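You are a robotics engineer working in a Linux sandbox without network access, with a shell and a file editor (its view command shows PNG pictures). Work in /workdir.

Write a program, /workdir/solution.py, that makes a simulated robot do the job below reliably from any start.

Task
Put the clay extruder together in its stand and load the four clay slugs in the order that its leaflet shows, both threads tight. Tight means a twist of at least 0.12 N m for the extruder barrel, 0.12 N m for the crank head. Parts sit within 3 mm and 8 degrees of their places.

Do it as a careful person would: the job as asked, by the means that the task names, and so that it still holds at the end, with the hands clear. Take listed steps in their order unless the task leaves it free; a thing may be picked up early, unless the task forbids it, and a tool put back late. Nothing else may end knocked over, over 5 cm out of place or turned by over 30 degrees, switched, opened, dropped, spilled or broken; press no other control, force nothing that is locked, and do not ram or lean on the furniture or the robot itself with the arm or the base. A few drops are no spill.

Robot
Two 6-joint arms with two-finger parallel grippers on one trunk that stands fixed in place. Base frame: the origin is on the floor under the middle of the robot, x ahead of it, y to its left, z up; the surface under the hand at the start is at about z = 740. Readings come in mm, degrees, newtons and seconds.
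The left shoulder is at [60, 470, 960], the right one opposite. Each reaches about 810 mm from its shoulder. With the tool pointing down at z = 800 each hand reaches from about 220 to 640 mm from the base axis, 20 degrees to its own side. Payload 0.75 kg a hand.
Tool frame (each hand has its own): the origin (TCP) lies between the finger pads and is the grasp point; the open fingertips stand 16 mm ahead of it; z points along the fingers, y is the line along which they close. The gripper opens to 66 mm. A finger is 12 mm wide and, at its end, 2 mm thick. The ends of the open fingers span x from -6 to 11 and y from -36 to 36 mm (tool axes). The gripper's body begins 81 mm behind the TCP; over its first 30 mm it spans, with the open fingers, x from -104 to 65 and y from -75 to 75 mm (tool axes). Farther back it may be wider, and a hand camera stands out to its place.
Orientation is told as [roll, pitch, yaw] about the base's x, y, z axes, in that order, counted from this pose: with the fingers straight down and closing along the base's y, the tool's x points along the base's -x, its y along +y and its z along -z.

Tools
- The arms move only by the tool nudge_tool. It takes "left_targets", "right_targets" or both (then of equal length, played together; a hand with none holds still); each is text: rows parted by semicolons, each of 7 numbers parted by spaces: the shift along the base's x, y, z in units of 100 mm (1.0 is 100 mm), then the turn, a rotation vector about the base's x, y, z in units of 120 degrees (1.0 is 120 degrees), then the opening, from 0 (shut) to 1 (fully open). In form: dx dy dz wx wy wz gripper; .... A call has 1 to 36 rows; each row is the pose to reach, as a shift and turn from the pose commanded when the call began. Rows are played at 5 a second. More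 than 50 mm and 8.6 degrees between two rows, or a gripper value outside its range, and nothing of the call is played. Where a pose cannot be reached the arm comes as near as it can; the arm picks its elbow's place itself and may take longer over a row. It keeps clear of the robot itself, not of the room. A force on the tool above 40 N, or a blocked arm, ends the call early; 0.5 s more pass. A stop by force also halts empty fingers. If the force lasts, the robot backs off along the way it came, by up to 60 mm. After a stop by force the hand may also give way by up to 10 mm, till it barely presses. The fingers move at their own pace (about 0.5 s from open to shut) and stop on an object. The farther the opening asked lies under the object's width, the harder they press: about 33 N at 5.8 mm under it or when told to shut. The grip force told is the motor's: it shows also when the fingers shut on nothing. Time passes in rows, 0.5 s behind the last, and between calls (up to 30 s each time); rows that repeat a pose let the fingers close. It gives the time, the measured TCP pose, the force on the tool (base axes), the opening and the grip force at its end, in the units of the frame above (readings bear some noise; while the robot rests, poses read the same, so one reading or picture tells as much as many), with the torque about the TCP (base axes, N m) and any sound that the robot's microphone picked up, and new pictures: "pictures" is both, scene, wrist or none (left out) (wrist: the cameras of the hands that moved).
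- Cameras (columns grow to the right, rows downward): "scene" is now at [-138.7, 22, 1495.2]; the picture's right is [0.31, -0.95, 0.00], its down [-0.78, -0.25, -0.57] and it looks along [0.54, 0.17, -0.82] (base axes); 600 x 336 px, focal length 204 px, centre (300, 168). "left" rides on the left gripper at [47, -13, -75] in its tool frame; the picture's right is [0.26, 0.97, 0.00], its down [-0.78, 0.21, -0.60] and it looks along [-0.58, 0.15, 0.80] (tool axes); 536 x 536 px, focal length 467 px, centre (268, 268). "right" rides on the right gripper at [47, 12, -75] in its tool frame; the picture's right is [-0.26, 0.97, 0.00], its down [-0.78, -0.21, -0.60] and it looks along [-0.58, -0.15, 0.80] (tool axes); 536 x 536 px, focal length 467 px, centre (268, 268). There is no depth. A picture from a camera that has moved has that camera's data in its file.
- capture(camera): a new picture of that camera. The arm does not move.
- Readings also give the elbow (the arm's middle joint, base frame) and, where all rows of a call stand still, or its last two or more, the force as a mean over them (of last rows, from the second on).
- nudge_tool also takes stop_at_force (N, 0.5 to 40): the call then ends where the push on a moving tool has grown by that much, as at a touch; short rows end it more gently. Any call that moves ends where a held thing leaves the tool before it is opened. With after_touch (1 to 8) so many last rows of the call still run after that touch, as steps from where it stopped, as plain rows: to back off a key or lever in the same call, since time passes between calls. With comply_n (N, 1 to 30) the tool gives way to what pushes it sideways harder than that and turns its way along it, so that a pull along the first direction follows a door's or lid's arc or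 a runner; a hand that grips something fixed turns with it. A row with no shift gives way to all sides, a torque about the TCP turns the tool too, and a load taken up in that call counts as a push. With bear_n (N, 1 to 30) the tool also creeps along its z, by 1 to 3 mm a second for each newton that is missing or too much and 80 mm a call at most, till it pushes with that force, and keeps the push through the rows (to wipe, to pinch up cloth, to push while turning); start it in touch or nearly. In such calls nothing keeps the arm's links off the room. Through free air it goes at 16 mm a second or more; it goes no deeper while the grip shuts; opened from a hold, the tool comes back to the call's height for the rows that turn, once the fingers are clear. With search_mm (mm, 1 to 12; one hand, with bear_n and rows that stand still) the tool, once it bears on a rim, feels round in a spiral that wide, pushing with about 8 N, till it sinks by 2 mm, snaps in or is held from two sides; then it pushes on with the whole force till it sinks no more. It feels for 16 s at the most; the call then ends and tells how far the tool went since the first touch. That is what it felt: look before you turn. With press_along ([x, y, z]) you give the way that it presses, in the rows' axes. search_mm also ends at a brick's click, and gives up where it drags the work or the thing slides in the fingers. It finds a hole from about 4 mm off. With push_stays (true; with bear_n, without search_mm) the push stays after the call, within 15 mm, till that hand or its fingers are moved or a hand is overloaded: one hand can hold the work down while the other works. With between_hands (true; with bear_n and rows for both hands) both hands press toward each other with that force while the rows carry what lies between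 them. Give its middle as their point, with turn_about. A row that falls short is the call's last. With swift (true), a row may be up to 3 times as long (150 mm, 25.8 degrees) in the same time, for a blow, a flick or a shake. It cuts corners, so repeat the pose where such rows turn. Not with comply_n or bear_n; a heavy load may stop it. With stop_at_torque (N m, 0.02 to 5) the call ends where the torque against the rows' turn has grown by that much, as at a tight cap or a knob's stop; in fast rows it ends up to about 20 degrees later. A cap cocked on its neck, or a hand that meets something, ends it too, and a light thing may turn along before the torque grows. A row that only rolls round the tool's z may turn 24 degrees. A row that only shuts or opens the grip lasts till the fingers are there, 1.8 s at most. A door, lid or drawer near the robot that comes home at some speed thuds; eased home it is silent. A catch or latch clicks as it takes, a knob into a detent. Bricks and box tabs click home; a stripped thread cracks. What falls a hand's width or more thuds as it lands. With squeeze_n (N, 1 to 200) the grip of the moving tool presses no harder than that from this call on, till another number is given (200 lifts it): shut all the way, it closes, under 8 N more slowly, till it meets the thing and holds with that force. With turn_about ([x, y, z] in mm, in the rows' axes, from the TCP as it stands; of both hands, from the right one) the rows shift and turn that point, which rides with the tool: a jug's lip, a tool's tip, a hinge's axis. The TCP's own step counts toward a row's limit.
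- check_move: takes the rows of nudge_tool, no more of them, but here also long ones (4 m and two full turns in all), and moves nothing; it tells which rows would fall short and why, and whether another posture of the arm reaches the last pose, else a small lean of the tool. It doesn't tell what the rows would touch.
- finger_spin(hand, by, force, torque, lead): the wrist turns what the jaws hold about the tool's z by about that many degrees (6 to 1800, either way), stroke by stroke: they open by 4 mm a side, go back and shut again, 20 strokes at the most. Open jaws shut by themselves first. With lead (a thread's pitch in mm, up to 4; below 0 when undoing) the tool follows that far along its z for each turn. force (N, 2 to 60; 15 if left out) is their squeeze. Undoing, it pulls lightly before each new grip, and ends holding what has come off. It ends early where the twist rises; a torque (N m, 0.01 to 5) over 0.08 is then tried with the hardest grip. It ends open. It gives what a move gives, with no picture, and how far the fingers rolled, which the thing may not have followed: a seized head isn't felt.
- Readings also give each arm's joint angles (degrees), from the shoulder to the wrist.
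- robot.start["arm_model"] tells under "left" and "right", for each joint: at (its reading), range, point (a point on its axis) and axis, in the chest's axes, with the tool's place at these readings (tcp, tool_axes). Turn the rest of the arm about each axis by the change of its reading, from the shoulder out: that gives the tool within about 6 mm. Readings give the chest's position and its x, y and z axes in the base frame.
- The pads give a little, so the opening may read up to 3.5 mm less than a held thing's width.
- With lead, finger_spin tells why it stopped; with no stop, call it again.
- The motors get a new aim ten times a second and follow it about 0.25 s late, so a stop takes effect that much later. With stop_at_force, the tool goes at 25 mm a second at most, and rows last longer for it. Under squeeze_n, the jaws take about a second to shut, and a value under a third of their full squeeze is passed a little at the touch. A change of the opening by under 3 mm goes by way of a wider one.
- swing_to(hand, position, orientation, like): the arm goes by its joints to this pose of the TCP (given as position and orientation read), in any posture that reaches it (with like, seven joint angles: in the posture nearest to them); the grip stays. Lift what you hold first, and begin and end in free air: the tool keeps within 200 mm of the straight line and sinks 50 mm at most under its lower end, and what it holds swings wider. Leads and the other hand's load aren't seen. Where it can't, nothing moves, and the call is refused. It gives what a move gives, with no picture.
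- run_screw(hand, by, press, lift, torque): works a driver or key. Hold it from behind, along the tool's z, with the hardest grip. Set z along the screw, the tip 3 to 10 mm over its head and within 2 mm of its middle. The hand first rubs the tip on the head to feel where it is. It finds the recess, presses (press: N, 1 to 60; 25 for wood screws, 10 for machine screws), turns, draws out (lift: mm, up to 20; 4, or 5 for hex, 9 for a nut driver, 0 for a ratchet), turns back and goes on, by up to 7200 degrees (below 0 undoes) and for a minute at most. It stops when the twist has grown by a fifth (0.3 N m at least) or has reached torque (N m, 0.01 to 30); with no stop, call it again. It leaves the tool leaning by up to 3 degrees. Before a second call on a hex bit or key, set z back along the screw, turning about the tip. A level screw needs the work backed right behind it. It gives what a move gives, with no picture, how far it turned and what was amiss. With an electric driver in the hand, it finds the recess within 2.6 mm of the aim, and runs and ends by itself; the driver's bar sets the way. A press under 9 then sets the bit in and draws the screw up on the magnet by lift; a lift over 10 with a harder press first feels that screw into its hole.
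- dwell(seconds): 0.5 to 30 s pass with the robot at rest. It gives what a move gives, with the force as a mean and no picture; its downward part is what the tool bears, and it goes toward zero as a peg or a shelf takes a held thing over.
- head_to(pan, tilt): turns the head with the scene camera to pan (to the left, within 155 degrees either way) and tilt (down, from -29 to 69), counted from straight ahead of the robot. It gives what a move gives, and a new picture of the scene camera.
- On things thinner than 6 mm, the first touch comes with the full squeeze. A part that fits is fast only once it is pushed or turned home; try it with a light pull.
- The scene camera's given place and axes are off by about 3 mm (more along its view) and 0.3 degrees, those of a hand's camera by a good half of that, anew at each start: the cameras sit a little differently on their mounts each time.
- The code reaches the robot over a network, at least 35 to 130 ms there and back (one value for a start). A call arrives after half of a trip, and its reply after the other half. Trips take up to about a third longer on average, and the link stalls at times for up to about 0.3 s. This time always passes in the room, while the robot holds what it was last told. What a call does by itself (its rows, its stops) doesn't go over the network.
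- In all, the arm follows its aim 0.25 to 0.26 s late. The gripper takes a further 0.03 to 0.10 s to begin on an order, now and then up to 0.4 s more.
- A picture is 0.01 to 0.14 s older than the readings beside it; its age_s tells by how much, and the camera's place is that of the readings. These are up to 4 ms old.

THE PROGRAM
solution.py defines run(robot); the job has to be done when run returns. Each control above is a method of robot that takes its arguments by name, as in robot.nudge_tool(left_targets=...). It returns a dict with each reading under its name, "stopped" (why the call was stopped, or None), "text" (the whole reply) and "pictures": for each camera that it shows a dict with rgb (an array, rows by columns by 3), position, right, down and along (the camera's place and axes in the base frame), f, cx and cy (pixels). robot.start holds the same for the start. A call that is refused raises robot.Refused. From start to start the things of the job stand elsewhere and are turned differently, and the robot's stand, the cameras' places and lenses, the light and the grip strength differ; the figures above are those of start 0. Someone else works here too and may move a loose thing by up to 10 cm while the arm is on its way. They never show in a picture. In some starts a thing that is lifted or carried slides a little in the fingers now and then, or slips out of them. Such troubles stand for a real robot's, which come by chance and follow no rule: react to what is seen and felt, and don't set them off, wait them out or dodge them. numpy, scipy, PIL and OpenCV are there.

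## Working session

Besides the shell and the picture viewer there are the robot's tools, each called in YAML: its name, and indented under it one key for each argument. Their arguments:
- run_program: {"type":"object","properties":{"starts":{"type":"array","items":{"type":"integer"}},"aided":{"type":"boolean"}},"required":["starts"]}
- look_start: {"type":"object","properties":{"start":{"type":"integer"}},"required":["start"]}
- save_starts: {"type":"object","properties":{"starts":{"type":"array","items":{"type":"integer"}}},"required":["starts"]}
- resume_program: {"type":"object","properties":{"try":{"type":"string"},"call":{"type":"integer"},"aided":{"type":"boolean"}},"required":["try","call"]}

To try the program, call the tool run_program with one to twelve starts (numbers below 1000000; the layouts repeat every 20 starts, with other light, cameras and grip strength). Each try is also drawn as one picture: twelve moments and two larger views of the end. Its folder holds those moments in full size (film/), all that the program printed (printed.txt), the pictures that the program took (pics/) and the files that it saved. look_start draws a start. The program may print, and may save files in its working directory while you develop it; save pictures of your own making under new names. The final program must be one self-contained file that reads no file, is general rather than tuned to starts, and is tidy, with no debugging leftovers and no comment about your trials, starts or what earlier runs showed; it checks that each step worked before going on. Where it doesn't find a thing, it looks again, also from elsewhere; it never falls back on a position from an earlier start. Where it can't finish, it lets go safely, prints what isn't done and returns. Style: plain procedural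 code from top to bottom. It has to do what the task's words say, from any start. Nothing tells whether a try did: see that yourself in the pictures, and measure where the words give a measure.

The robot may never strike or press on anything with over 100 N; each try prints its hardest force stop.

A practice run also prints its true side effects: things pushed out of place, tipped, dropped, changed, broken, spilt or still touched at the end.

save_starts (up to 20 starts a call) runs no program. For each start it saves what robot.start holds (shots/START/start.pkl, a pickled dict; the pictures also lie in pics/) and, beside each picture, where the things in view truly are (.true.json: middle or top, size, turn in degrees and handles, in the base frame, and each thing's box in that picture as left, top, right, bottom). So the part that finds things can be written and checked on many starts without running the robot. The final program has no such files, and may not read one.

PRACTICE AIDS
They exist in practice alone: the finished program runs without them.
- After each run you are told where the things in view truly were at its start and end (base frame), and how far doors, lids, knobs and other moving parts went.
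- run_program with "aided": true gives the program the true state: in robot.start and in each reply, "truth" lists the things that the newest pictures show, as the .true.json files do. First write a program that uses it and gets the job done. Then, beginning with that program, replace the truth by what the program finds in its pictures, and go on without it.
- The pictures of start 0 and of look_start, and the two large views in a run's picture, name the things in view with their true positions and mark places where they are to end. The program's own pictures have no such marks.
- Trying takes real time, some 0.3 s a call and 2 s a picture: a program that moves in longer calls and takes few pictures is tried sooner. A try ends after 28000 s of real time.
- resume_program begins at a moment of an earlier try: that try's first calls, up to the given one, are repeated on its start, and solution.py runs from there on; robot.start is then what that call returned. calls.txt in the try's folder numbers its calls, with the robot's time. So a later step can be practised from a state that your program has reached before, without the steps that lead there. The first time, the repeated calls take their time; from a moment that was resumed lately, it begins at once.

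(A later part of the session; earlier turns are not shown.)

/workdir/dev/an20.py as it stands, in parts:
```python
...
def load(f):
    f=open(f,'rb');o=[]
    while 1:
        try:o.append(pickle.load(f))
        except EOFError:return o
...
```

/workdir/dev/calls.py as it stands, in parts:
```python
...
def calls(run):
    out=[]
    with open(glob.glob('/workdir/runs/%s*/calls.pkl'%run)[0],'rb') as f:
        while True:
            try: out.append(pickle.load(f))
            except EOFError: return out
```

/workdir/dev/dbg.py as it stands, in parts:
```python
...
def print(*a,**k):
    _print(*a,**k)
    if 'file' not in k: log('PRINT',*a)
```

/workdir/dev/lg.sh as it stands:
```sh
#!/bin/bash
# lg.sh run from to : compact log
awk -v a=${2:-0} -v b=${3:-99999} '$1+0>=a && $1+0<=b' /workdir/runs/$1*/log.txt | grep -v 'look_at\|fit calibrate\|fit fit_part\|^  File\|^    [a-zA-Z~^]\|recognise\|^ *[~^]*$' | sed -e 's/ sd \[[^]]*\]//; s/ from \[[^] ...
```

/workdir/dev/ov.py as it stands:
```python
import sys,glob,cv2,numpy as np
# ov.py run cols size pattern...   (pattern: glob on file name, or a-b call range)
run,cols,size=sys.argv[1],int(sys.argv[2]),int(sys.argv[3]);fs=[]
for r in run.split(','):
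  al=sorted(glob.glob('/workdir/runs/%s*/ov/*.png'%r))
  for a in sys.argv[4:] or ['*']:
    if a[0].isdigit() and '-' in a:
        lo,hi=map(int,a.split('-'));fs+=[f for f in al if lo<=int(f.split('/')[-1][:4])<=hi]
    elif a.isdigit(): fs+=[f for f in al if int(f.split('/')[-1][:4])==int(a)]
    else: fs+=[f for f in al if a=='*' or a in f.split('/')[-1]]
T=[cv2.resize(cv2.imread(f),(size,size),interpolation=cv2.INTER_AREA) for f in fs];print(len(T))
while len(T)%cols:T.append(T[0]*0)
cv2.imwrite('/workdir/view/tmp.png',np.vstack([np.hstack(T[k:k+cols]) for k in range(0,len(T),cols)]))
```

run_program:
  starts: [121,126,127,128,132,137]

```text
start 121: the program ran to its end; ended at 1231 s after 652 calls; force stops 0; side effects: none; picture: runs/022_start121/film.png
truly, at the start (base frame, mm): extruder nozzle middle [527.0, -44.0, 749.0], turned 36.0 degrees; die disc middle [482.0, -169.0, 757.0], turned -98.0 degrees; purple clay slug middle [343.0, -152.0, 747.0], turned -107.0 degrees; white clay slug middle [411.0, 116.0, 747.0], turned 113.0 degrees; pink clay slug middle [538.0, 204.0, 747.0], turned -50.0 degrees; black clay slug middle [310.0, -76.0, 747.0], turned 72.0 degrees; brass piston middle [310.0, 95.0, 748.0], turned -106.0 degrees; extruder barrel middle [255.0, 104.0, 783.0], turned 131.0 degrees; crank head middle [513.0, 129.0, 779.0], turned 106.0 degrees; extruder stand middle [425.0, -15.0, 765.0], turned -90.0 degrees; label middle [393.0, 323.0, 802.0], turned -90.0 degrees; die rest middle [482.0, -169.0, 747.0], turned -98.0 degrees; label stand middle [395.0, 323.0, 771.0], turned -90.0 degrees; oval teal stone middle [365.0, -335.0, 745.0], turned -90.0 degrees; round yellow stone middle [430.0, -335.0,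 745.0], turned -105.0 degrees; small daisy stone middle [330.0, -382.0, 745.0], turned -70.0 degrees
truly, at the end (base frame, mm): extruder nozzle middle [425.0, -15.0, 791.0], turned 28.0 degrees; extruder barrel middle [425.0, -15.0, 833.0], turned -142.0 degrees; crank head middle [425.0, -15.0, 904.0], turned 36.0 degrees; label middle [393.0, 323.0, 802.0], turned -90.0 degrees; pink mailer right outer wall middle [343.0, 475.0, 741.0], turned to -0.0 degrees (shut 90.0, open 0.0); pink mailer right inner wall middle [343.0, 413.0, 741.0], turned to -0.0 degrees (shut 90.0, open 0.0); brass necklace middle [394.0, -540.0, 753.0], turned -90.0 degrees; pink mailer right front ear middle [265.0, 484.0, 741.0], turned to -0.0 degrees (shut 90.0, open 0.0); pink mailer right back ear middle [421.0, 484.0, 741.0], turned to 0.0 degrees (shut 90.0, open 0.0); small daisy stone middle [330.0, -382.0, 745.0], turned -70.0 degrees; setting pad middle [395.0, -540.0, 745.0], turned -90.0 degrees; purple teardrop stone middle [398.0, -384.0, 745.0], turned -115.0 degrees; pink mailer middle [343.0, 585.0, 741.0], turned -90.0 degrees; label stand middle [395.0, 323.0, 771.0], turned -90.0 degrees; pink mailer front wall middle [264.0, 585.0, 741.0], turned to 0.0 degrees (shut 90.0, open 0.0); oval teal stone middle [365.0, -335.0, 745.0], turned -90.0 degrees
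truly, parts that move: pink mailer right outer wall turns from 90 (shut) to 0 (open) degrees: -0 at the start, -0 to -0 on the way, -0 at the end; pink mailer right wall top turns from 90 (shut) to 0 (open) degrees: -0 at the start, -0 to -0 on the way, -0 at the end; pink mailer right inner wall turns from 90 (shut) to 0 (open) degrees: -0 at the start, -0 to -0 on the way, -0 at the end; pink mailer right front ear turns from 90 (shut) to 0 (open) degrees: -0 at the start, -0 to -0 on the way, -0 at the end; pink mailer right back ear turns from 90 (shut) to 0 (open) degrees: 0 at the start, 0 to 0 on the way, 0 at the end; pink mailer front wall turns from 90 (shut) to 0 (open) degrees: 0 at the start, 0 to 0 on the way, 0 at the end; pink mailer right lid wing turns from 90 (shut) to 0 (open) degrees: 0 at the start, 0 to 0 on the way, 0 at the end; pink mailer back wall turns from 90 (shut) to 0 (open) degrees: -0 at the start, -0 to -0 on the way, -0 at the end
white: something is in the left hand's way
The extruder is put together and loaded, and both threads are tight.

start 126: the program ran to its end; ended at 1375 s after 750 calls; force stops 0; side effects: none; picture: runs/022_start126/film.png
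truly, at the start (base frame, mm): extruder nozzle middle [442.0, -216.0, 749.0], turned 96.0 degrees; die disc middle [490.0, -130.0, 757.0], turned -59.0 degrees; purple clay slug middle [368.0, 71.0, 747.0], turned -134.0 degrees; white clay slug middle [333.0, 12.0, 747.0], turned 99.0 degrees; pink clay slug middle [554.0, -85.0, 747.0], turned 173.0 degrees; black clay slug middle [383.0, -14.0, 747.0], turned -7.0 degrees; brass piston middle [423.0, -124.0, 748.0], turned -178.0 degrees; extruder barrel middle [515.0, 191.0, 783.0], turned 13.0 degrees; crank head middle [440.0, 178.0, 779.0], turned 131.0 degrees; oval teal stone middle [415.0, -285.0, 745.0], turned -90.0 degrees; die rest middle [490.0, -130.0, 747.0], turned -59.0 degrees; small daisy stone middle [380.0, -332.0, 745.0], turned -70.0 degrees; round yellow stone middle [480.0, -285.0, 745.0], turned -105.0 degrees; purple teardrop stone middle [448.0, -334.0, 745.0], turned -115.0 degrees; extruder stand middle [475.0, 35.0, 765.0], turned -90.0 degrees; square pink stone middle [515.0, -332.0, 745.0], turned -80.0 degrees
truly, at the end (base frame, mm): extruder nozzle middle [475.0, 35.0, 791.0], turned 148.0 degrees; extruder barrel middle [475.0, 35.0, 833.0], turned -23.0 degrees; crank head middle [475.0, 35.0, 904.0], turned 44.0 degrees; label middle [443.0, 373.0, 802.0], turned -90.0 degrees; pink mailer right inner wall middle [393.0, 463.0, 741.0], turned to -0.0 degrees (shut 90.0, open 0.0); pink mailer right front ear middle [315.0, 534.0, 741.0], turned to -0.0 degrees (shut 90.0, open 0.0); brass necklace middle [444.0, -490.0, 753.0], turned -90.0 degrees; pink mailer right outer wall middle [393.0, 525.0, 741.0], turned to -0.0 degrees (shut 90.0, open 0.0); label stand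 middle [445.0, 373.0, 771.0], turned -90.0 degrees; setting pad middle [445.0, -490.0, 745.0], turned -90.0 degrees; small daisy stone middle [380.0, -332.0, 745.0], turned -70.0 degrees; pink mailer right back ear middle [471.0, 534.0, 741.0], turned to 0.0 degrees (shut 90.0, open 0.0); pink mailer front wall middle [314.0, 635.0, 741.0], turned to 0.0 degrees (shut 90.0, open 0.0); purple teardrop stone middle [448.0, -334.0, 745.0], turned -115.0 degrees; pink mailer middle [393.0, 635.0, 741.0], turned -90.0 degrees; pink mailer back wall middle [473.0, 635.0, 741.0], turned to -0.0 degrees (shut 90.0, open 0.0)
truly, parts that move: pink mailer right front ear turns from 90 (shut) to 0 (open) degrees: -0 at the start, -0 to -0 on the way, -0 at the end; pink mailer right inner wall turns from 90 (shut) to 0 (open) degrees: -0 at the start, -0 to -0 on the way, -0 at the end; pink mailer right wall top turns from 90 (shut) to 0 (open) degrees: -0 at the start, -0 to -0 on the way, -0 at the end; pink mailer right outer wall turns from 90 (shut) to 0 (open) degrees: -0 at the start, -0 to -0 on the way, -0 at the end; pink mailer right back ear turns from 90 (shut) to 0 (open) degrees: 0 at the start, 0 to 0 on the way, 0 at the end; pink mailer front wall turns from 90 (shut) to 0 (open) degrees: 0 at the start, 0 to 0 on the way, 0 at the end; pink mailer back wall turns from 90 (shut) to 0 (open) degrees: -0 at the start, -0 to -0 on the way, -0 at the end; pink mailer right lid wing turns from 90 (shut) to 0 (open) degrees: 0 at the start, 0 to 0 on the way, 0 at the end
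barrel: something is in the left hand's way
barrel: the barrel is hard to turn before it is down
The extruder is put together and loaded, and both threads are tight.

start 127: the program ran to its end; ended at 1235 s after 666 calls; force stops 0; side effects: none; picture: runs/022_start127/film.png
truly, at the start (base frame, mm): extruder nozzle middle [298.0, 185.0, 749.0], turned -57.0 degrees; die disc middle [392.0, -37.0, 757.0], turned -73.0 degrees; purple clay slug middle [444.0, 245.0, 747.0], turned 59.0 degrees; white clay slug middle [278.0, 128.0, 747.0], turned 168.0 degrees; pink clay slug middle [453.0, 19.0, 747.0], turned 71.0 degrees; black clay slug middle [559.0, 335.0, 747.0], turned 52.0 degrees; brass piston middle [248.0, 49.0, 748.0], turned 59.0 degrees; extruder barrel middle [489.0, -67.0, 783.0], turned -6.0 degrees; crank head middle [516.0, 269.0, 779.0], turned -70.0 degrees; label middle [393.0, 473.0, 802.0], turned -90.0 degrees; die rest middle [392.0, -37.0, 747.0], turned -73.0 degrees; extruder stand middle [425.0, 135.0, 765.0], turned -90.0 degrees; label stand middle [395.0, 473.0, 771.0], turned -90.0 degrees; oval teal stone middle [365.0, -185.0, 745.0], turned -90.0 degrees; round yellow stone middle [430.0, -185.0, 745.0], turned -105.0 degrees; small daisy stone middle [330.0, -232.0, 745.0], turned -70.0 degrees
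truly, at the end (base frame, mm): extruder nozzle middle [425.0, 135.0, 791.0], turned -32.0 degrees; extruder barrel middle [425.0, 135.0, 833.0], turned -32.0 degrees; crank head middle [425.0, 135.0, 904.0], turned -134.0 degrees; label middle [393.0, 473.0, 802.0], turned -90.0 degrees; label stand middle [395.0, 473.0, 771.0], turned -90.0 degrees; brass necklace middle [394.0, -390.0, 753.0], turned -90.0 degrees; setting pad middle [395.0, -390.0, 745.0], turned -90.0 degrees; pink mailer right inner wall middle [343.0, 563.0, 741.0], turned to -0.0 degrees (shut 90.0, open 0.0); pink mailer right outer wall middle [343.0, 625.0, 741.0], turned to -0.0 degrees (shut 90.0, open 0.0); pink mailer right front ear middle [265.0, 634.0, 741.0], turned to -0.0 degrees (shut 90.0, open 0.0); pink mailer right back ear middle [421.0, 634.0, 741.0], turned to 0.0 degrees (shut 90.0, open 0.0); small daisy stone middle [330.0, -232.0, 745.0], turned -70.0 degrees; purple teardrop stone middle [398.0, -234.0, 745.0], turned -115.0 degrees; pink mailer right lid wing middle [503.0, 641.0, 741.0], turned to 0.0 degrees (shut 90.0, open 0.0); pink mailer middle [343.0, 735.0, 741.0], turned -90.0 degrees; pink mailer front wall middle [264.0, 735.0, 741.0], turned to 0.0 degrees (shut 90.0, open 0.0)
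truly, parts that move: pink mailer right inner wall turns from 90 (shut) to 0 (open) degrees: -0 at the start, -0 to -0 on the way, -0 at the end; pink mailer right outer wall turns from 90 (shut) to 0 (open) degrees: -0 at the start, -0 to -0 on the way, -0 at the end; pink mailer right front ear turns from 90 (shut) to 0 (open) degrees: -0 at the start, -0 to -0 on the way, -0 at the end; pink mailer right back ear turns from 90 (shut) to 0 (open) degrees: 0 at the start, 0 to 0 on the way, 0 at the end; pink mailer right wall top turns from 90 (shut) to 0 (open) degrees: -0 at the start, -0 to -0 on the way, -0 at the end; pink mailer right lid wing turns from 90 (shut) to 0 (open) degrees: 0 at the start, 0 to 0 on the way, 0 at the end; pink mailer front wall turns from 90 (shut) to 0 (open) degrees: 0 at the start, 0 to 0 on the way, 0 at the end
The extruder is put together and loaded, and both threads are tight.

start 128: the program ran to its end; ended at 908 s after 435 calls; force stops 6, the hardest at 62 N; side effects: none; picture: runs/022_start128/film.png
truly, at the start (base frame, mm): extruder nozzle middle [450.0, -240.0, 749.0], turned 160.0 degrees; purple clay slug middle [374.0, -123.0, 747.0], turned -153.0 degrees; pink clay slug middle [238.0, 15.0, 747.0], turned -72.0 degrees; extruder barrel middle [318.0, 116.0, 783.0], turned -175.0 degrees; crank head middle [425.0, 119.0, 779.0], turned 128.0 degrees; square pink stone middle [415.0, -382.0, 745.0], turned -80.0 degrees; purple teardrop stone middle [348.0, -384.0, 745.0], turned -115.0 degrees; die rest middle [448.0, -144.0, 747.0], turned -111.0 degrees; small daisy stone middle [280.0, -382.0, 745.0], turned -70.0 degrees; extruder stand middle [375.0, -15.0, 765.0],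 turned -90.0 degrees; necklace leaflet middle [614.0, -540.0, 873.0], turned -90.0 degrees; brass necklace middle [344.0, -540.0, 753.0], turned -90.0 degrees; setting pad middle [345.0, -540.0, 745.0], turned -90.0 degrees; label middle [343.0, 323.0, 802.0], turned -90.0 degrees; extruder leaflet middle [623.0, -10.0, 873.0], turned -93.0 degrees; label stand middle [345.0, 323.0, 771.0], turned -90.0 degrees
truly, at the end (base frame, mm): brass piston middle [318.0, -143.0, 748.0], turned -168.0 degrees; extruder barrel middle [375.0, -15.0, 833.0], turned 150.0 degrees; crank head middle [425.0, 119.0, 779.0], turned 128.0 degrees; label middle [343.0, 323.0, 802.0], turned -90.0 degrees; brass necklace middle [344.0, -540.0, 753.0], turned -90.0 degrees; pink mailer right outer wall middle [293.0, 475.0, 741.0], turned to -0.0 degrees (shut 90.0, open 0.0); pink mailer right back ear middle [371.0, 484.0, 741.0], turned to 0.0 degrees (shut 90.0, open 0.0); pink mailer right wall top middle [293.0, 444.0, 741.0], turned to -0.0 degrees (shut 90.0, open 0.0); setting pad middle [345.0, -540.0, 745.0], turned -90.0 degrees; pink mailer right inner wall middle [293.0, 413.0, 741.0], turned to -0.0 degrees (shut 90.0, open 0.0); purple teardrop stone middle [348.0, -384.0, 745.0], turned -115.0 degrees; small daisy stone middle [280.0, -382.0, 745.0], turned -70.0 degrees; label stand middle [345.0, 323.0, 771.0], turned -90.0 degrees; square pink stone middle [415.0, -382.0, 745.0], turned -80.0 degrees; pink mailer right front ear middle [215.0, 484.0, 741.0], turned to -0.0 degrees (shut 90.0, open 0.0); pink mailer middle [293.0, 585.0, 741.0], turned -90.0 degrees
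truly, parts that move: pink mailer right outer wall turns from 90 (shut) to 0 (open) degrees: -0 at the start, -0 to -0 on the way, -0 at the end; pink mailer right back ear turns from 90 (shut) to 0 (open) degrees: 0 at the start, 0 to 0 on the way, 0 at the end; pink mailer right wall top turns from 90 (shut) to 0 (open) degrees: -0 at the start, -0 to -0 on the way, -0 at the end; pink mailer right inner wall turns from 90 (shut) to 0 (open) degrees: -0 at the start, -0 to -0 on the way, -0 at the end; pink mailer right front ear turns from 90 (shut) to 0 (open) degrees: -0 at the start, -0 to -0 on the way, -0 at the end; pink mailer back wall turns from 90 (shut) to 0 (open) degrees: -0 at the start, -0 to -0 on the way, -0 at the end; pink mailer right lid wing turns from 90 (shut) to 0 (open) degrees: 0 at the start, 0 to 0 on the way, 0 at the end; pink mailer lid turns from 90 (shut) to 0 (open) degrees: -0 at the start, -0 to -0 on the way, -0 at the end
white: the left arm was stopped: stopped in row 11 (left hand): the force on the tool passed its limit at 40 N (the readings are from after the stop); the commanded pose is now the measured one
white: the left arm was stopped: stopped in row 16 (left hand): the force on the tool passed its limit at 48 N (the readings are from after the stop); the commanded pose is now the measured one
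white: the left arm was stopped: stopped in row 10 (left hand): the force on the tool passed its limit at 40 N (the readings are from after the stop); the commanded pose is now the measured one
white: the left arm was stopped: stopped in row 10 (left hand): the force on the tool passed its limit at 40 N (the readings are from after the stop); the commanded pose is now the measured one
white: the left arm was stopped: stopped in row 11 (left hand): the force on the tool passed its limit at 62 N (the readings are from after the stop); the commanded pose is now the measured one
white: the left arm was stopped: stopped in row 12 (left hand): the force on the tool passed its limit at 43 N (the readings are from after the stop); the commanded pose is now the measured one
Stopped, because the white could not be put in its place. Not done: white, pink, black, piston, crank.

start 132: the program ran to its end; ended at 1236 s after 586 calls; force stops 1, the hardest at 40 N; side effects: none; picture: runs/022_start132/film.png
truly, at the start (base frame, mm): extruder nozzle middle [445.0, -150.0, 749.0], turned 69.0 degrees; die disc middle [274.0, -54.0, 757.0], turned -81.0 degrees; purple clay slug middle [265.0, 273.0, 747.0], turned -83.0 degrees; pink clay slug middle [359.0, -28.0, 747.0], turned -175.0 degrees; black clay slug middle [296.0, 232.0, 747.0], turned 62.0 degrees; brass piston middle [455.0, -61.0, 748.0], turned -90.0 degrees; extruder barrel middle [464.0, -3.0, 783.0], turned 84.0 degrees; crank head middle [377.0, 257.0, 779.0], turned -127.0 degrees; label middle [343.0, 423.0, 802.0], turned -90.0 degrees; label stand middle [345.0, 423.0, 771.0], turned -90.0 degrees; die rest middle [274.0, -54.0, 747.0], turned -81.0 degrees; extruder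 stand middle [375.0, 85.0, 765.0], turned -90.0 degrees; extruder leaflet middle [619.0, 68.0, 873.0], turned -90.0 degrees; oval teal stone middle [315.0, -235.0, 745.0], turned -90.0 degrees; round yellow stone middle [380.0, -235.0, 745.0], turned -105.0 degrees; small daisy stone middle [280.0, -282.0, 745.0], turned -70.0 degrees
truly, at the end (base frame, mm): black clay slug middle [296.0, 232.0, 747.0], turned 62.0 degrees; extruder barrel middle [375.0, 85.0, 833.0], turned 117.0 degrees; crank head middle [377.0, 257.0, 779.0], turned -127.0 degrees; label middle [343.0, 423.0, 802.0], turned -90.0 degrees; label stand middle [345.0, 423.0, 771.0], turned -90.0 degrees; brass necklace middle [344.0, -440.0, 753.0], turned -90.0 degrees; setting pad middle [345.0, -440.0, 745.0], turned -90.0 degrees; pink mailer right inner wall middle [293.0, 513.0, 741.0], turned to -0.0 degrees (shut 90.0, open 0.0); pink mailer right wall top middle [293.0, 544.0, 741.0], turned to -0.0 degrees (shut 90.0, open 0.0); pink mailer right outer wall middle [293.0, 575.0, 741.0], turned to -0.0 degrees (shut 90.0, open 0.0); pink mailer right back ear middle [371.0, 584.0, 741.0], turned to 0.0 degrees (shut 90.0, open 0.0); pink mailer right front ear middle [215.0, 584.0, 741.0], turned to -0.0 degrees (shut 90.0, open 0.0); pink mailer right lid wing middle [453.0, 591.0, 741.0], turned to 0.0 degrees (shut 90.0, open 0.0); purple teardrop stone middle [348.0, -284.0, 745.0], turned -115.0 degrees; necklace leaflet middle [614.0, -440.0, 873.0], turned -90.0 degrees; small daisy stone middle [280.0, -282.0, 745.0], turned -70.0 degrees
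truly, parts that move: pink mailer right inner wall turns from 90 (shut) to 0 (open) degrees: -0 at the start, -0 to -0 on the way, -0 at the end; pink mailer right wall top turns from 90 (shut) to 0 (open) degrees: -0 at the start, -0 to -0 on the way, -0 at the end; pink mailer right outer wall turns from 90 (shut) to 0 (open) degrees: -0 at the start, -0 to -0 on the way, -0 at the end; pink mailer right back ear turns from 90 (shut) to 0 (open) degrees: 0 at the start, 0 to 0 on the way, 0 at the end; pink mailer right front ear turns from 90 (shut) to 0 (open) degrees: -0 at the start, -0 to -0 on the way, -0 at the end; pink mailer right lid wing turns from 90 (shut) to 0 (open) degrees: 0 at the start, 0 to 0 on the way, 0 at the end; pink mailer front wall turns from 90 (shut) to 0 (open) degrees: 0 at the start, 0 to 0 on the way, 0 at the end; pink mailer back wall turns from 90 (shut) to 0 (open) degrees: -0 at the start, -0 to -0 on the way, -0 at the end
white: the white was not found
white: the white was not found
white: the white was not found
white: the white was not found
white: the white was not found
white: the left arm was stopped: stopped in row 13 (left hand): the force on the tool passed its limit at 40 N (the readings are from after the stop); the commanded pose is now the measured one
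Stopped, because the white could not be put in its place. Not done: white, pink, black, piston, crank.

start 137: the program ran to its end; ended at 978 s after 427 calls; force stops 0; side effects: none; picture: runs/022_start137/film.png
truly, at the start (base frame, mm): extruder nozzle middle [284.0, -110.0, 749.0], turned 69.0 degrees; die disc middle [380.0, -232.0, 757.0], turned -109.0 degrees; purple clay slug middle [519.0, -51.0, 747.0], turned 174.0 degrees; white clay slug middle [478.0, 200.0, 747.0], turned -57.0 degrees; pink clay slug middle [334.0, 46.0, 747.0], turned -67.0 degrees; black clay slug middle [460.0, 117.0, 747.0], turned -64.0 degrees; brass piston middle [342.0, 146.0, 748.0], turned -1.0 degrees; extruder barrel middle [528.0, -93.0, 783.0], turned 1.0 degrees; crank head middle [415.0, 123.0, 779.0], turned -1.0 degrees; label middle [393.0, 323.0, 802.0], turned -90.0 degrees; label stand middle [395.0, 323.0, 771.0], turned -90.0 degrees; die rest middle [380.0, -232.0, 747.0], turned -109.0 degrees; extruder stand middle [425.0, -15.0, 765.0], turned -90.0 degrees; pink mailer right inner wall middle [343.0, 413.0, 741.0], turned to -0.0 degrees (shut 90.0, open 0.0); oval teal stone middle [365.0, -335.0, 745.0], turned -90.0 degrees; pink mailer right wall top middle [343.0, 444.0, 741.0], turned to -0.0 degrees (shut 90.0, open 0.0)
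truly, at the end (base frame, mm): extruder nozzle middle [400.0, -52.0, 771.0], turned -8.0 degrees; purple clay slug middle [519.0, -51.0, 747.0], turned 174.0 degrees; white clay slug middle [478.0, 200.0, 747.0], turned -57.0 degrees; pink clay slug middle [334.0, 46.0, 747.0], turned -67.0 degrees; black clay slug middle [460.0, 117.0, 747.0], turned -64.0 degrees; brass piston middle [342.0, 146.0, 748.0], turned -1.0 degrees; extruder barrel middle [402.0, -97.0, 766.0], turned -16.0 degrees; crank head middle [415.0, 123.0, 779.0], turned -1.0 degrees; label middle [393.0, 323.0, 802.0], turned -90.0 degrees; pink mailer right outer wall middle [343.0, 475.0, 741.0], turned to -0.0 degrees (shut 90.0, open 0.0); pink mailer right wall top middle [343.0, 444.0, 741.0], turned to -0.0 degrees (shut 90.0, open 0.0); brass necklace middle [394.0, -540.0, 753.0], turned -90.0 degrees; pink mailer right inner wall middle [343.0, 413.0, 741.0], turned to -0.0 degrees (shut 90.0, open 0.0); pink mailer right front ear middle [265.0, 484.0, 741.0], turned to -0.0 degrees (shut 90.0, open 0.0); small daisy stone middle [330.0, -382.0, 745.0], turned -70.0 degrees; setting pad middle [395.0, -540.0, 745.0], turned -90.0 degrees
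truly, parts that move: pink mailer right inner wall turns from 90 (shut) to 0 (open) degrees: -0 at the start, -0 to -0 on the way, -0 at the end; pink mailer right wall top turns from 90 (shut) to 0 (open) degrees: -0 at the start, -0 to -0 on the way, -0 at the end; pink mailer right outer wall turns from 90 (shut) to 0 (open) degrees: -0 at the start, -0 to -0 on the way, -0 at the end; pink mailer right front ear turns from 90 (shut) to 0 (open) degrees: -0 at the start, -0 to -0 on the way, -0 at the end; pink mailer right back ear turns from 90 (shut) to 0 (open) degrees: 0 at the start, 0 to 0 on the way, 0 at the end; pink mailer right lid wing turns from 90 (shut) to 0 (open) degrees: 0 at the start, 0 to 0 on the way, 0 at the end
barrel: the barrel doesn't show in the stand
barrel: the barrel was not found
barrel: the barrel was not found
barrel: the barrel was not found
barrel: the barrel was not found
barrel: the barrel was not found
Stopped, because the barrel could not be put in its place. Not done: barrel, purple, white, pink, black, piston, crank.
```

```bash
cd /workdir && W=230 dev/lg.sh 022_start137 85 330 | grep -v 'travel\|rise' | head -90
```

```text
 85 213.9 steer 1.1 1.3 1.1,0.5,-7.6/0.1 0.8,0.9,-0.3/0.5 0.6,0.4,0.6/0.1 
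 86 215.1 fingers 0 -> 31.2 33.1
 88 217.4 fit measure_load share 0.92 n 271 p [1.6 -0.1 15.2] r [46. -170.2 -1.]
 88 217.4 put_in right nozzle 30.85
 90 223.3 fit measure_load share 0.91 n 273 p [1.7 -0. 15.1] r [46. -170. -0.9]
 90 223.3 fit measure_mouth share 0.79 n 353 p [428.9 -13.9 793.8] r [0.2 -0.1 0.6]
 90 223.3 measure_mouth -> (R[0.2 -0.1 0.6] [428.9 -13.9 793.9])
 91 225.8 steer 2 3 -13.9,-11.9,-10.6/0.1 -0.1,-1.0,-0.3/0.1 
 92 226.6 fit measure_load share 0.93 n 272 p [1.8 -0. 15.] r [45.9 -169.7 -0.9]
 92 226.6 fingertip_room right -> 8.50
 100 236.8 steer 0.6 1.5 -0.1,-1.0,-7.4/0.3 1.8,1.8,2.3/0.6 0.7,0.1,1.6/0.1 0.5,-0.6,-1.9/0.1 0.1,-0.7,0.1/0.1 0.3,-0.5,-0.8/0.3 0.7,1.0,3.4/0.2 0.8,1.4,1.6/0.4 0.3,0.4,1.1/0.2 
 100 236.8 fingertip_room right -> 8.50
 103 241.6 down 0:-0.2,-0.3,6.3 0:-0.2,-0.1,5.8 0.5:-0.3,-0.0,0.1
 103 241.6 lower right nozzle R[0.2 -0.2 30.9] [428.9 -13.9 793.9] -> True
 105 243.9 fingers 66.0 -> 65.9 0.0
 108 248.8 fit measure_seat share 0.88 n 427 p [429.3 -11.6 782.7] r [-0. -0. 0.5]
 108 248.8 fit measure_seat share 0.86 n 118 p [429.2 -11.6 782.9] r [-0.4 0. 58.1]
 108 248.8 measure_seat right nozzle -> ((R[-0.4 0. 58.1] [429.2 -11.6 782.9]) 0.22 0.34)
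 108 248.8 CHECKPOINT die
 110 255.6 locate die
 112 260.2 plan die -> {score=9.39 comfort=9.89 arm=right tilt=4 pick_yaw=26.69 put_yaw=51.20}
 112 260.2 pick right die 26.69 4
 115 266.1 steer 2.5 4 4.3,-3.4,-12.5/0.4 1.2,-0.3,1.5/0.5 
 116 267.2 steer 1.1 1.3 1.7,-0.0,-6.5/0.5 0.2,-0.3,0.2/0.1 
 117 269.2 fingers 0 -> 23.7 15.6
 119 271.6 fit measure_load share 0.88 n 78 p [3.9 -0.3 14.4] r [41.6 -174.1 -0.6]
 119 271.6 put_in right die 51.20
 121 277.4 fit measure_load share 0.83 n 79 p [4.6 -0.2 13.1] r [41. -171.4 -2.]
 121 277.4 fit measure_mouth share 0.80 n 624 p [428.7 -13.3 802.8] r [0. -0.1 0.7]
 121 277.4 measure_mouth -> (R[0. -0.1 0.7] [428.6 -13.7 803.5])
 123 280.8 steer 2 3 -2.1,-5.5,-0.4/3.2 0.4,-0.7,3.3/0.3 0.4,0.9,0.8/0.4 
 124 281.5 fit measure_load share 0.80 n 79 p [4.4 -0.3 13.6] r [41.2 -172. -2.2]
 124 281.5 fingertip_room right -> -2.99
 130 289.0 steer 0.6 1.5 0.3,1.0,-5.2/0.2 0.2,1.2,-1.3/0.3 -0.1,-1.0,-0.1/0.3 0.1,0.2,-3.0/0.3 -0.5,-0.5,-2.1/0.3 -0.7,-0.3,0.9/0.3 0.1,0.2,1.0/0.1 
 130 289.0 fingertip_room right -> -2.99
 130 289.0 lower right die R[-0. -0.1 51.2] [428.6 -13.7 803.5] -> True
 132 291.5 fingers 66.0 -> 65.5 0.1
 133 293.3 check_inside right die
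 135 299.1 fit measure_mouth share 0.81 n 847 p [427.3 -14.3 802.7] r [0.8 0.3 1.5]
 135 299.1 measure_mouth -> (R[0.8 0.3 1.5] [427.4 -14.3 803.1])
 135 299.1 rings 0.47 002443112222211000000000000000000000000000
 135 299.1 CHECKPOINT barrel
 137 306.0 locate barrel
 142 322.6 plan barrel -> {score=7.56 comfort=9.56 arm=right tilt=16 pick_yaw=78.91 put_yaw=51.20}
 142 322.6 pick right barrel 78.91 16
 146 332.2 steer 2.5 4 4.9,21.2,-70.6/0.4 0.9,1.2,4.5/0.4 -2.0,-0.7,-0.5/0.3 
 147 333.4 steer 1.1 1.3 -1.5,1.5,-8.2/0.3 0.7,-0.4,-1.3/0.4 
 148 334.5 fingers 0 -> 24.4 33.4
 150 336.9 fit measure_load share 0.79 n 279 p [3.1 -0.1 10.9] r [106.6 -129.2 -14.]
 150 336.9 put_in right barrel 51.20
 152 342.3 fit measure_load share 0.77 n 280 p [3.3 -0.1 10.8] r [106.5 -129.2 -14.]
 152 342.3 fit measure_mouth share 0.76 n 515 p [428.9 -13.5 803.6] r [0. 0.6 1.]
 152 342.3 measure_mouth -> (R[0. 0.6 1.] [428.3 -14. 804.3])
 152 342.3 steer 2 3 -0.3,0.5,0.4/0.5 
 153 344.1 fit measure_load share 0.77 n 281 p [3.3 -0.1 10.8] r [106.5 -129.2 -14.]
 153 344.1 fingertip_room right -> 17.51
 155 346.9 steer 0.6 1.5 -0.2,0.4,-7.2/0.6 0.6,0.7,1.1/0.2 0.2,0.3,0.3/0.4 
 155 346.9 fingertip_room right -> 17.51
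 158 351.6 down 0:-0.8,-1.2,4.8 0:-0.1,-0.2,1.2 0:-0.2,-0.1,0.4
 158 351.6 lower right barrel R[0.3 0.5 51.2] [428.3 -14. 804.3] -> True
 160 354.3 fingers 66.0 -> 65.7 0.1
 161 357.4 CHECKPOINT barrel_in
 161 357.4 screw barrel
 161 357.4 plan_strokes barrel -> (right 0 (-101.80 204.20))
 166 370.3 steer 2.5 4 -0.1,-3.1,-49.5/3.2 1.2,0.8,4.0/0.6 -0.5,-1.3,-8.0/0.7 0.3,-0.2,-3.9/0.1 
 172 377.6 steer 1.1 3.0 0.3,-0.2,-11.9/0.1 1.1,0.6,6.8/0.6 1.1,0.7,4.0/0.2 1.2,0.5,-0.9/0.4 0.2,1.5,1.4/0.4 -0.4,1.1,-1.7/0.2 -0.3,0.7,0.4/0.3 
 173 378.8 fingers 0 -> 26.9 33.6
 173 378.8 grip tcp [427.2 -15.9 862.3] yaw -155.8 F [-4.9 -6. 0.2] T 0.02 op 26.9
 199 409.7 twists 5 4 5 10 7 6 6 6 6 6 1 5 6 6 4 6 3 5 5 6 7 6 5 5 6 4
 199 409.7 stroke 306 turned 304 dev [-0.3 0.6 -1.] [2.6 3.1 7.4] op 26.6
 201 412.0 fingers 66.0 -> 65.5 0.0
 207 436.1 fit measure_seat share 0.77 n 447 p [428.9 -11.8 796.2] r [-0.2 -0. 56.3]
 207 436.1 fit measure_seat share 0.19 n 199 p [428.9 -11.8 799.2] r [1.9 1.2 56.3]
 209 440.8 fit measure_seat share 0.72 n 456 p [426.2 -10.7 797.] r [0.3 -0. 57.1]
 209 440.8 fit measure_seat share 0.29 n 197 p [426.1 -10.7 797.5] r [-0.8 -1.7 57.1]
 211 447.5 fit measure_seat share 0.69 n 450 p [431.3 -15.6 795.9] r [-0.6 0.1 56.6]
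 211 447.5 fit measure_seat share 0.17 n 200 p [431.3 -15.6 805.3] r [-0.6 1.9 56.6]
 211 447.5 measure_seat TROUBLE the barrel doesn't show in the stand
 211 447.5 screw TROUBLE the barrel doesn't show in the stand
 211 447.5 PRINT barrel: the barrel doesn't show in the stand
 211 447.5 recover 
 213 454.7 locate barrel
 254 553.8 locate TROUBLE the barrel was not found
 254 553.8 PRINT barrel: the barrel was not found
 254 553.8 recover 
 256 558.4 locate barrel
 297 658.7 locate TROUBLE the barrel was not found
 297 658.7 PRINT barrel: the barrel was not found
 297 658.7 recover 
 299 663.5 locate barrel
```

```bash
cd /workdir && python3 dev/ov.py 022_start137 4 330 150-211 && sed -n '199,204p' runs/022_start137/calls.txt | cut -c1-400; grep -n 'TEXT\|rise' runs/022_start137/log.txt | sed -n 1,14p; python3 - <<'EOF'
import pickle,numpy as np
np.set_printoptions(precision=1,suppress=True,linewidth=200)
f=open('/workdir/runs/022_start137/calls.pkl','rb')
while True:
    try:c=pickle.load(f)
    except EOFError:break
    if 172<=c['n']<=204 and (c['n']%3==0 or c['n']>197): print(c['n'],c['rows'],'true',c['true'][1],'aim',c['aim'][1],'qc-qr',c['qc']-c['qr'],'F',np.array(c['F']),c['op'])
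EOF
```

```text
12
199 409.7 s nudge_tool
200 410.9 s nudge_tool
201 412.0 s nudge_tool
202 414.2 s nudge_tool
203 422.5 s nudge_tool
204 426.7 s nudge_tool
113:  87  216.7   rise 25 [ 0.8  1.1 26.8]
128: 106  245.7   rise 33 [-0.3 -0.6 31.8]
147: 118  270.8   rise 25 [ 0.6  1.4 24.9]
161: 133  293.3   rise 29.3 [-1.1 -1.  22.9]
188: 149  336.1   rise 25 [-0.2 -0.5 26.1]
203: 161  357.4   rise 86 [ 0.2 -2.2 89.1]
216: 202  414.2   rise 51 [ 1.7  1.4 54.8]
174 3 true [427.4 -14.8 861.8] aim [424.9 -16.6 850. ] qc-qr [ 0.   0.9  0.   0.1 -0.2  0.4] F [-16.9 -21.6   9.3] 26.9
177 3 true [427.1 -14.9 861.6] aim [428.1 -15.2 873.2] qc-qr [-0.2 -1.2 -0.5  0.2  0.3  0.7] F [-8.3 -7.8  0.8] 26.6
180 3 true [427.2 -14.6 861.4] aim [428.  -15.3 873.1] qc-qr [-0.2 -1.4 -0.1  0.1  0.1  0.5] F [16.8 22.8  5.3] 26.6
183 3 true [427.7 -14.5 861.4] aim [428.  -15.3 872.9] qc-qr [-0.1 -1.6  0.3 -0.  -0.1  0.7] F [13.2 17.6  5.7] 26.6
186 3 true [427.2 -15.4 861.8] aim [428.8 -15.9 872.8] qc-qr [-0.1 -1.2 -0.4 -0.3  0.1  0.5] F [-14.1 -18.3   0. ] 26.6
189 3 true [426.9 -14.9 864.3] aim [426.3 -13.8 872.7] qc-qr [ 0.1 -1.3  0.4 -0.1 -0.6  0.6] F [-12.  -14.8  -3.2] 26.6
192 3 true [429.1 -13.4 868.9] aim [424.4 -16.2 849.2] qc-qr [ 0.2  1.3  0.7 -0.  -0.5  0.3] F [ 9.9 11.8 22.7] 26.6
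195 3 true [429.4 -13.4 868.7] aim [424.4 -16.2 849.1] qc-qr [ 0.2  1.6  0.1 -0.1  0.   0.4] F [-15.  -20.3  12.9] 26.6
198 3 true [429.7 -13.4 868.5] aim [424.4 -16.2 848.9] qc-qr [ 0.2  1.2  0.8  0.  -0.5  0.6] F [ 5.2  6.1 20.4] 26.6
199 2 true [429.6 -13.4 868.4] aim [424.4 -16.2 848.9] qc-qr [ 0.2  1.4  0.4  0.  -0.2  0.4] F [13.4 18.  22.5] 26.6
200 3 true [430.4 -12.1 868.7] aim [430.7 -10.9 882.6] qc-qr [ 0.  -1.7  0.2 -0.  -0.4 -0. ] F [17.9 22.5  6. ] 26.6
201 2 true [430.1 -12.4 869.2] aim [430.7 -10.9 882.6] qc-qr [ 0.  -1.8  0.3 -0.1 -0.7  0. ] F [-13.5 -17.8  -4.9] 65.5
202 8 true [431.8 -11.  924.1] aim [430.3 -11.  934.4] qc-qr [ 0.1 -1.8  0.9 -0.  -0.7  0.2] F [10.8 14.4  4.6] 65.5
204 54 true [427.4 -16.5 914.5] aim [426.7 -15.  931. ] qc-qr [ 0.1 -1.9  0.  -0.  -0.4  0.3] F [-7.9 -9.6 -5.2] 65.5
```

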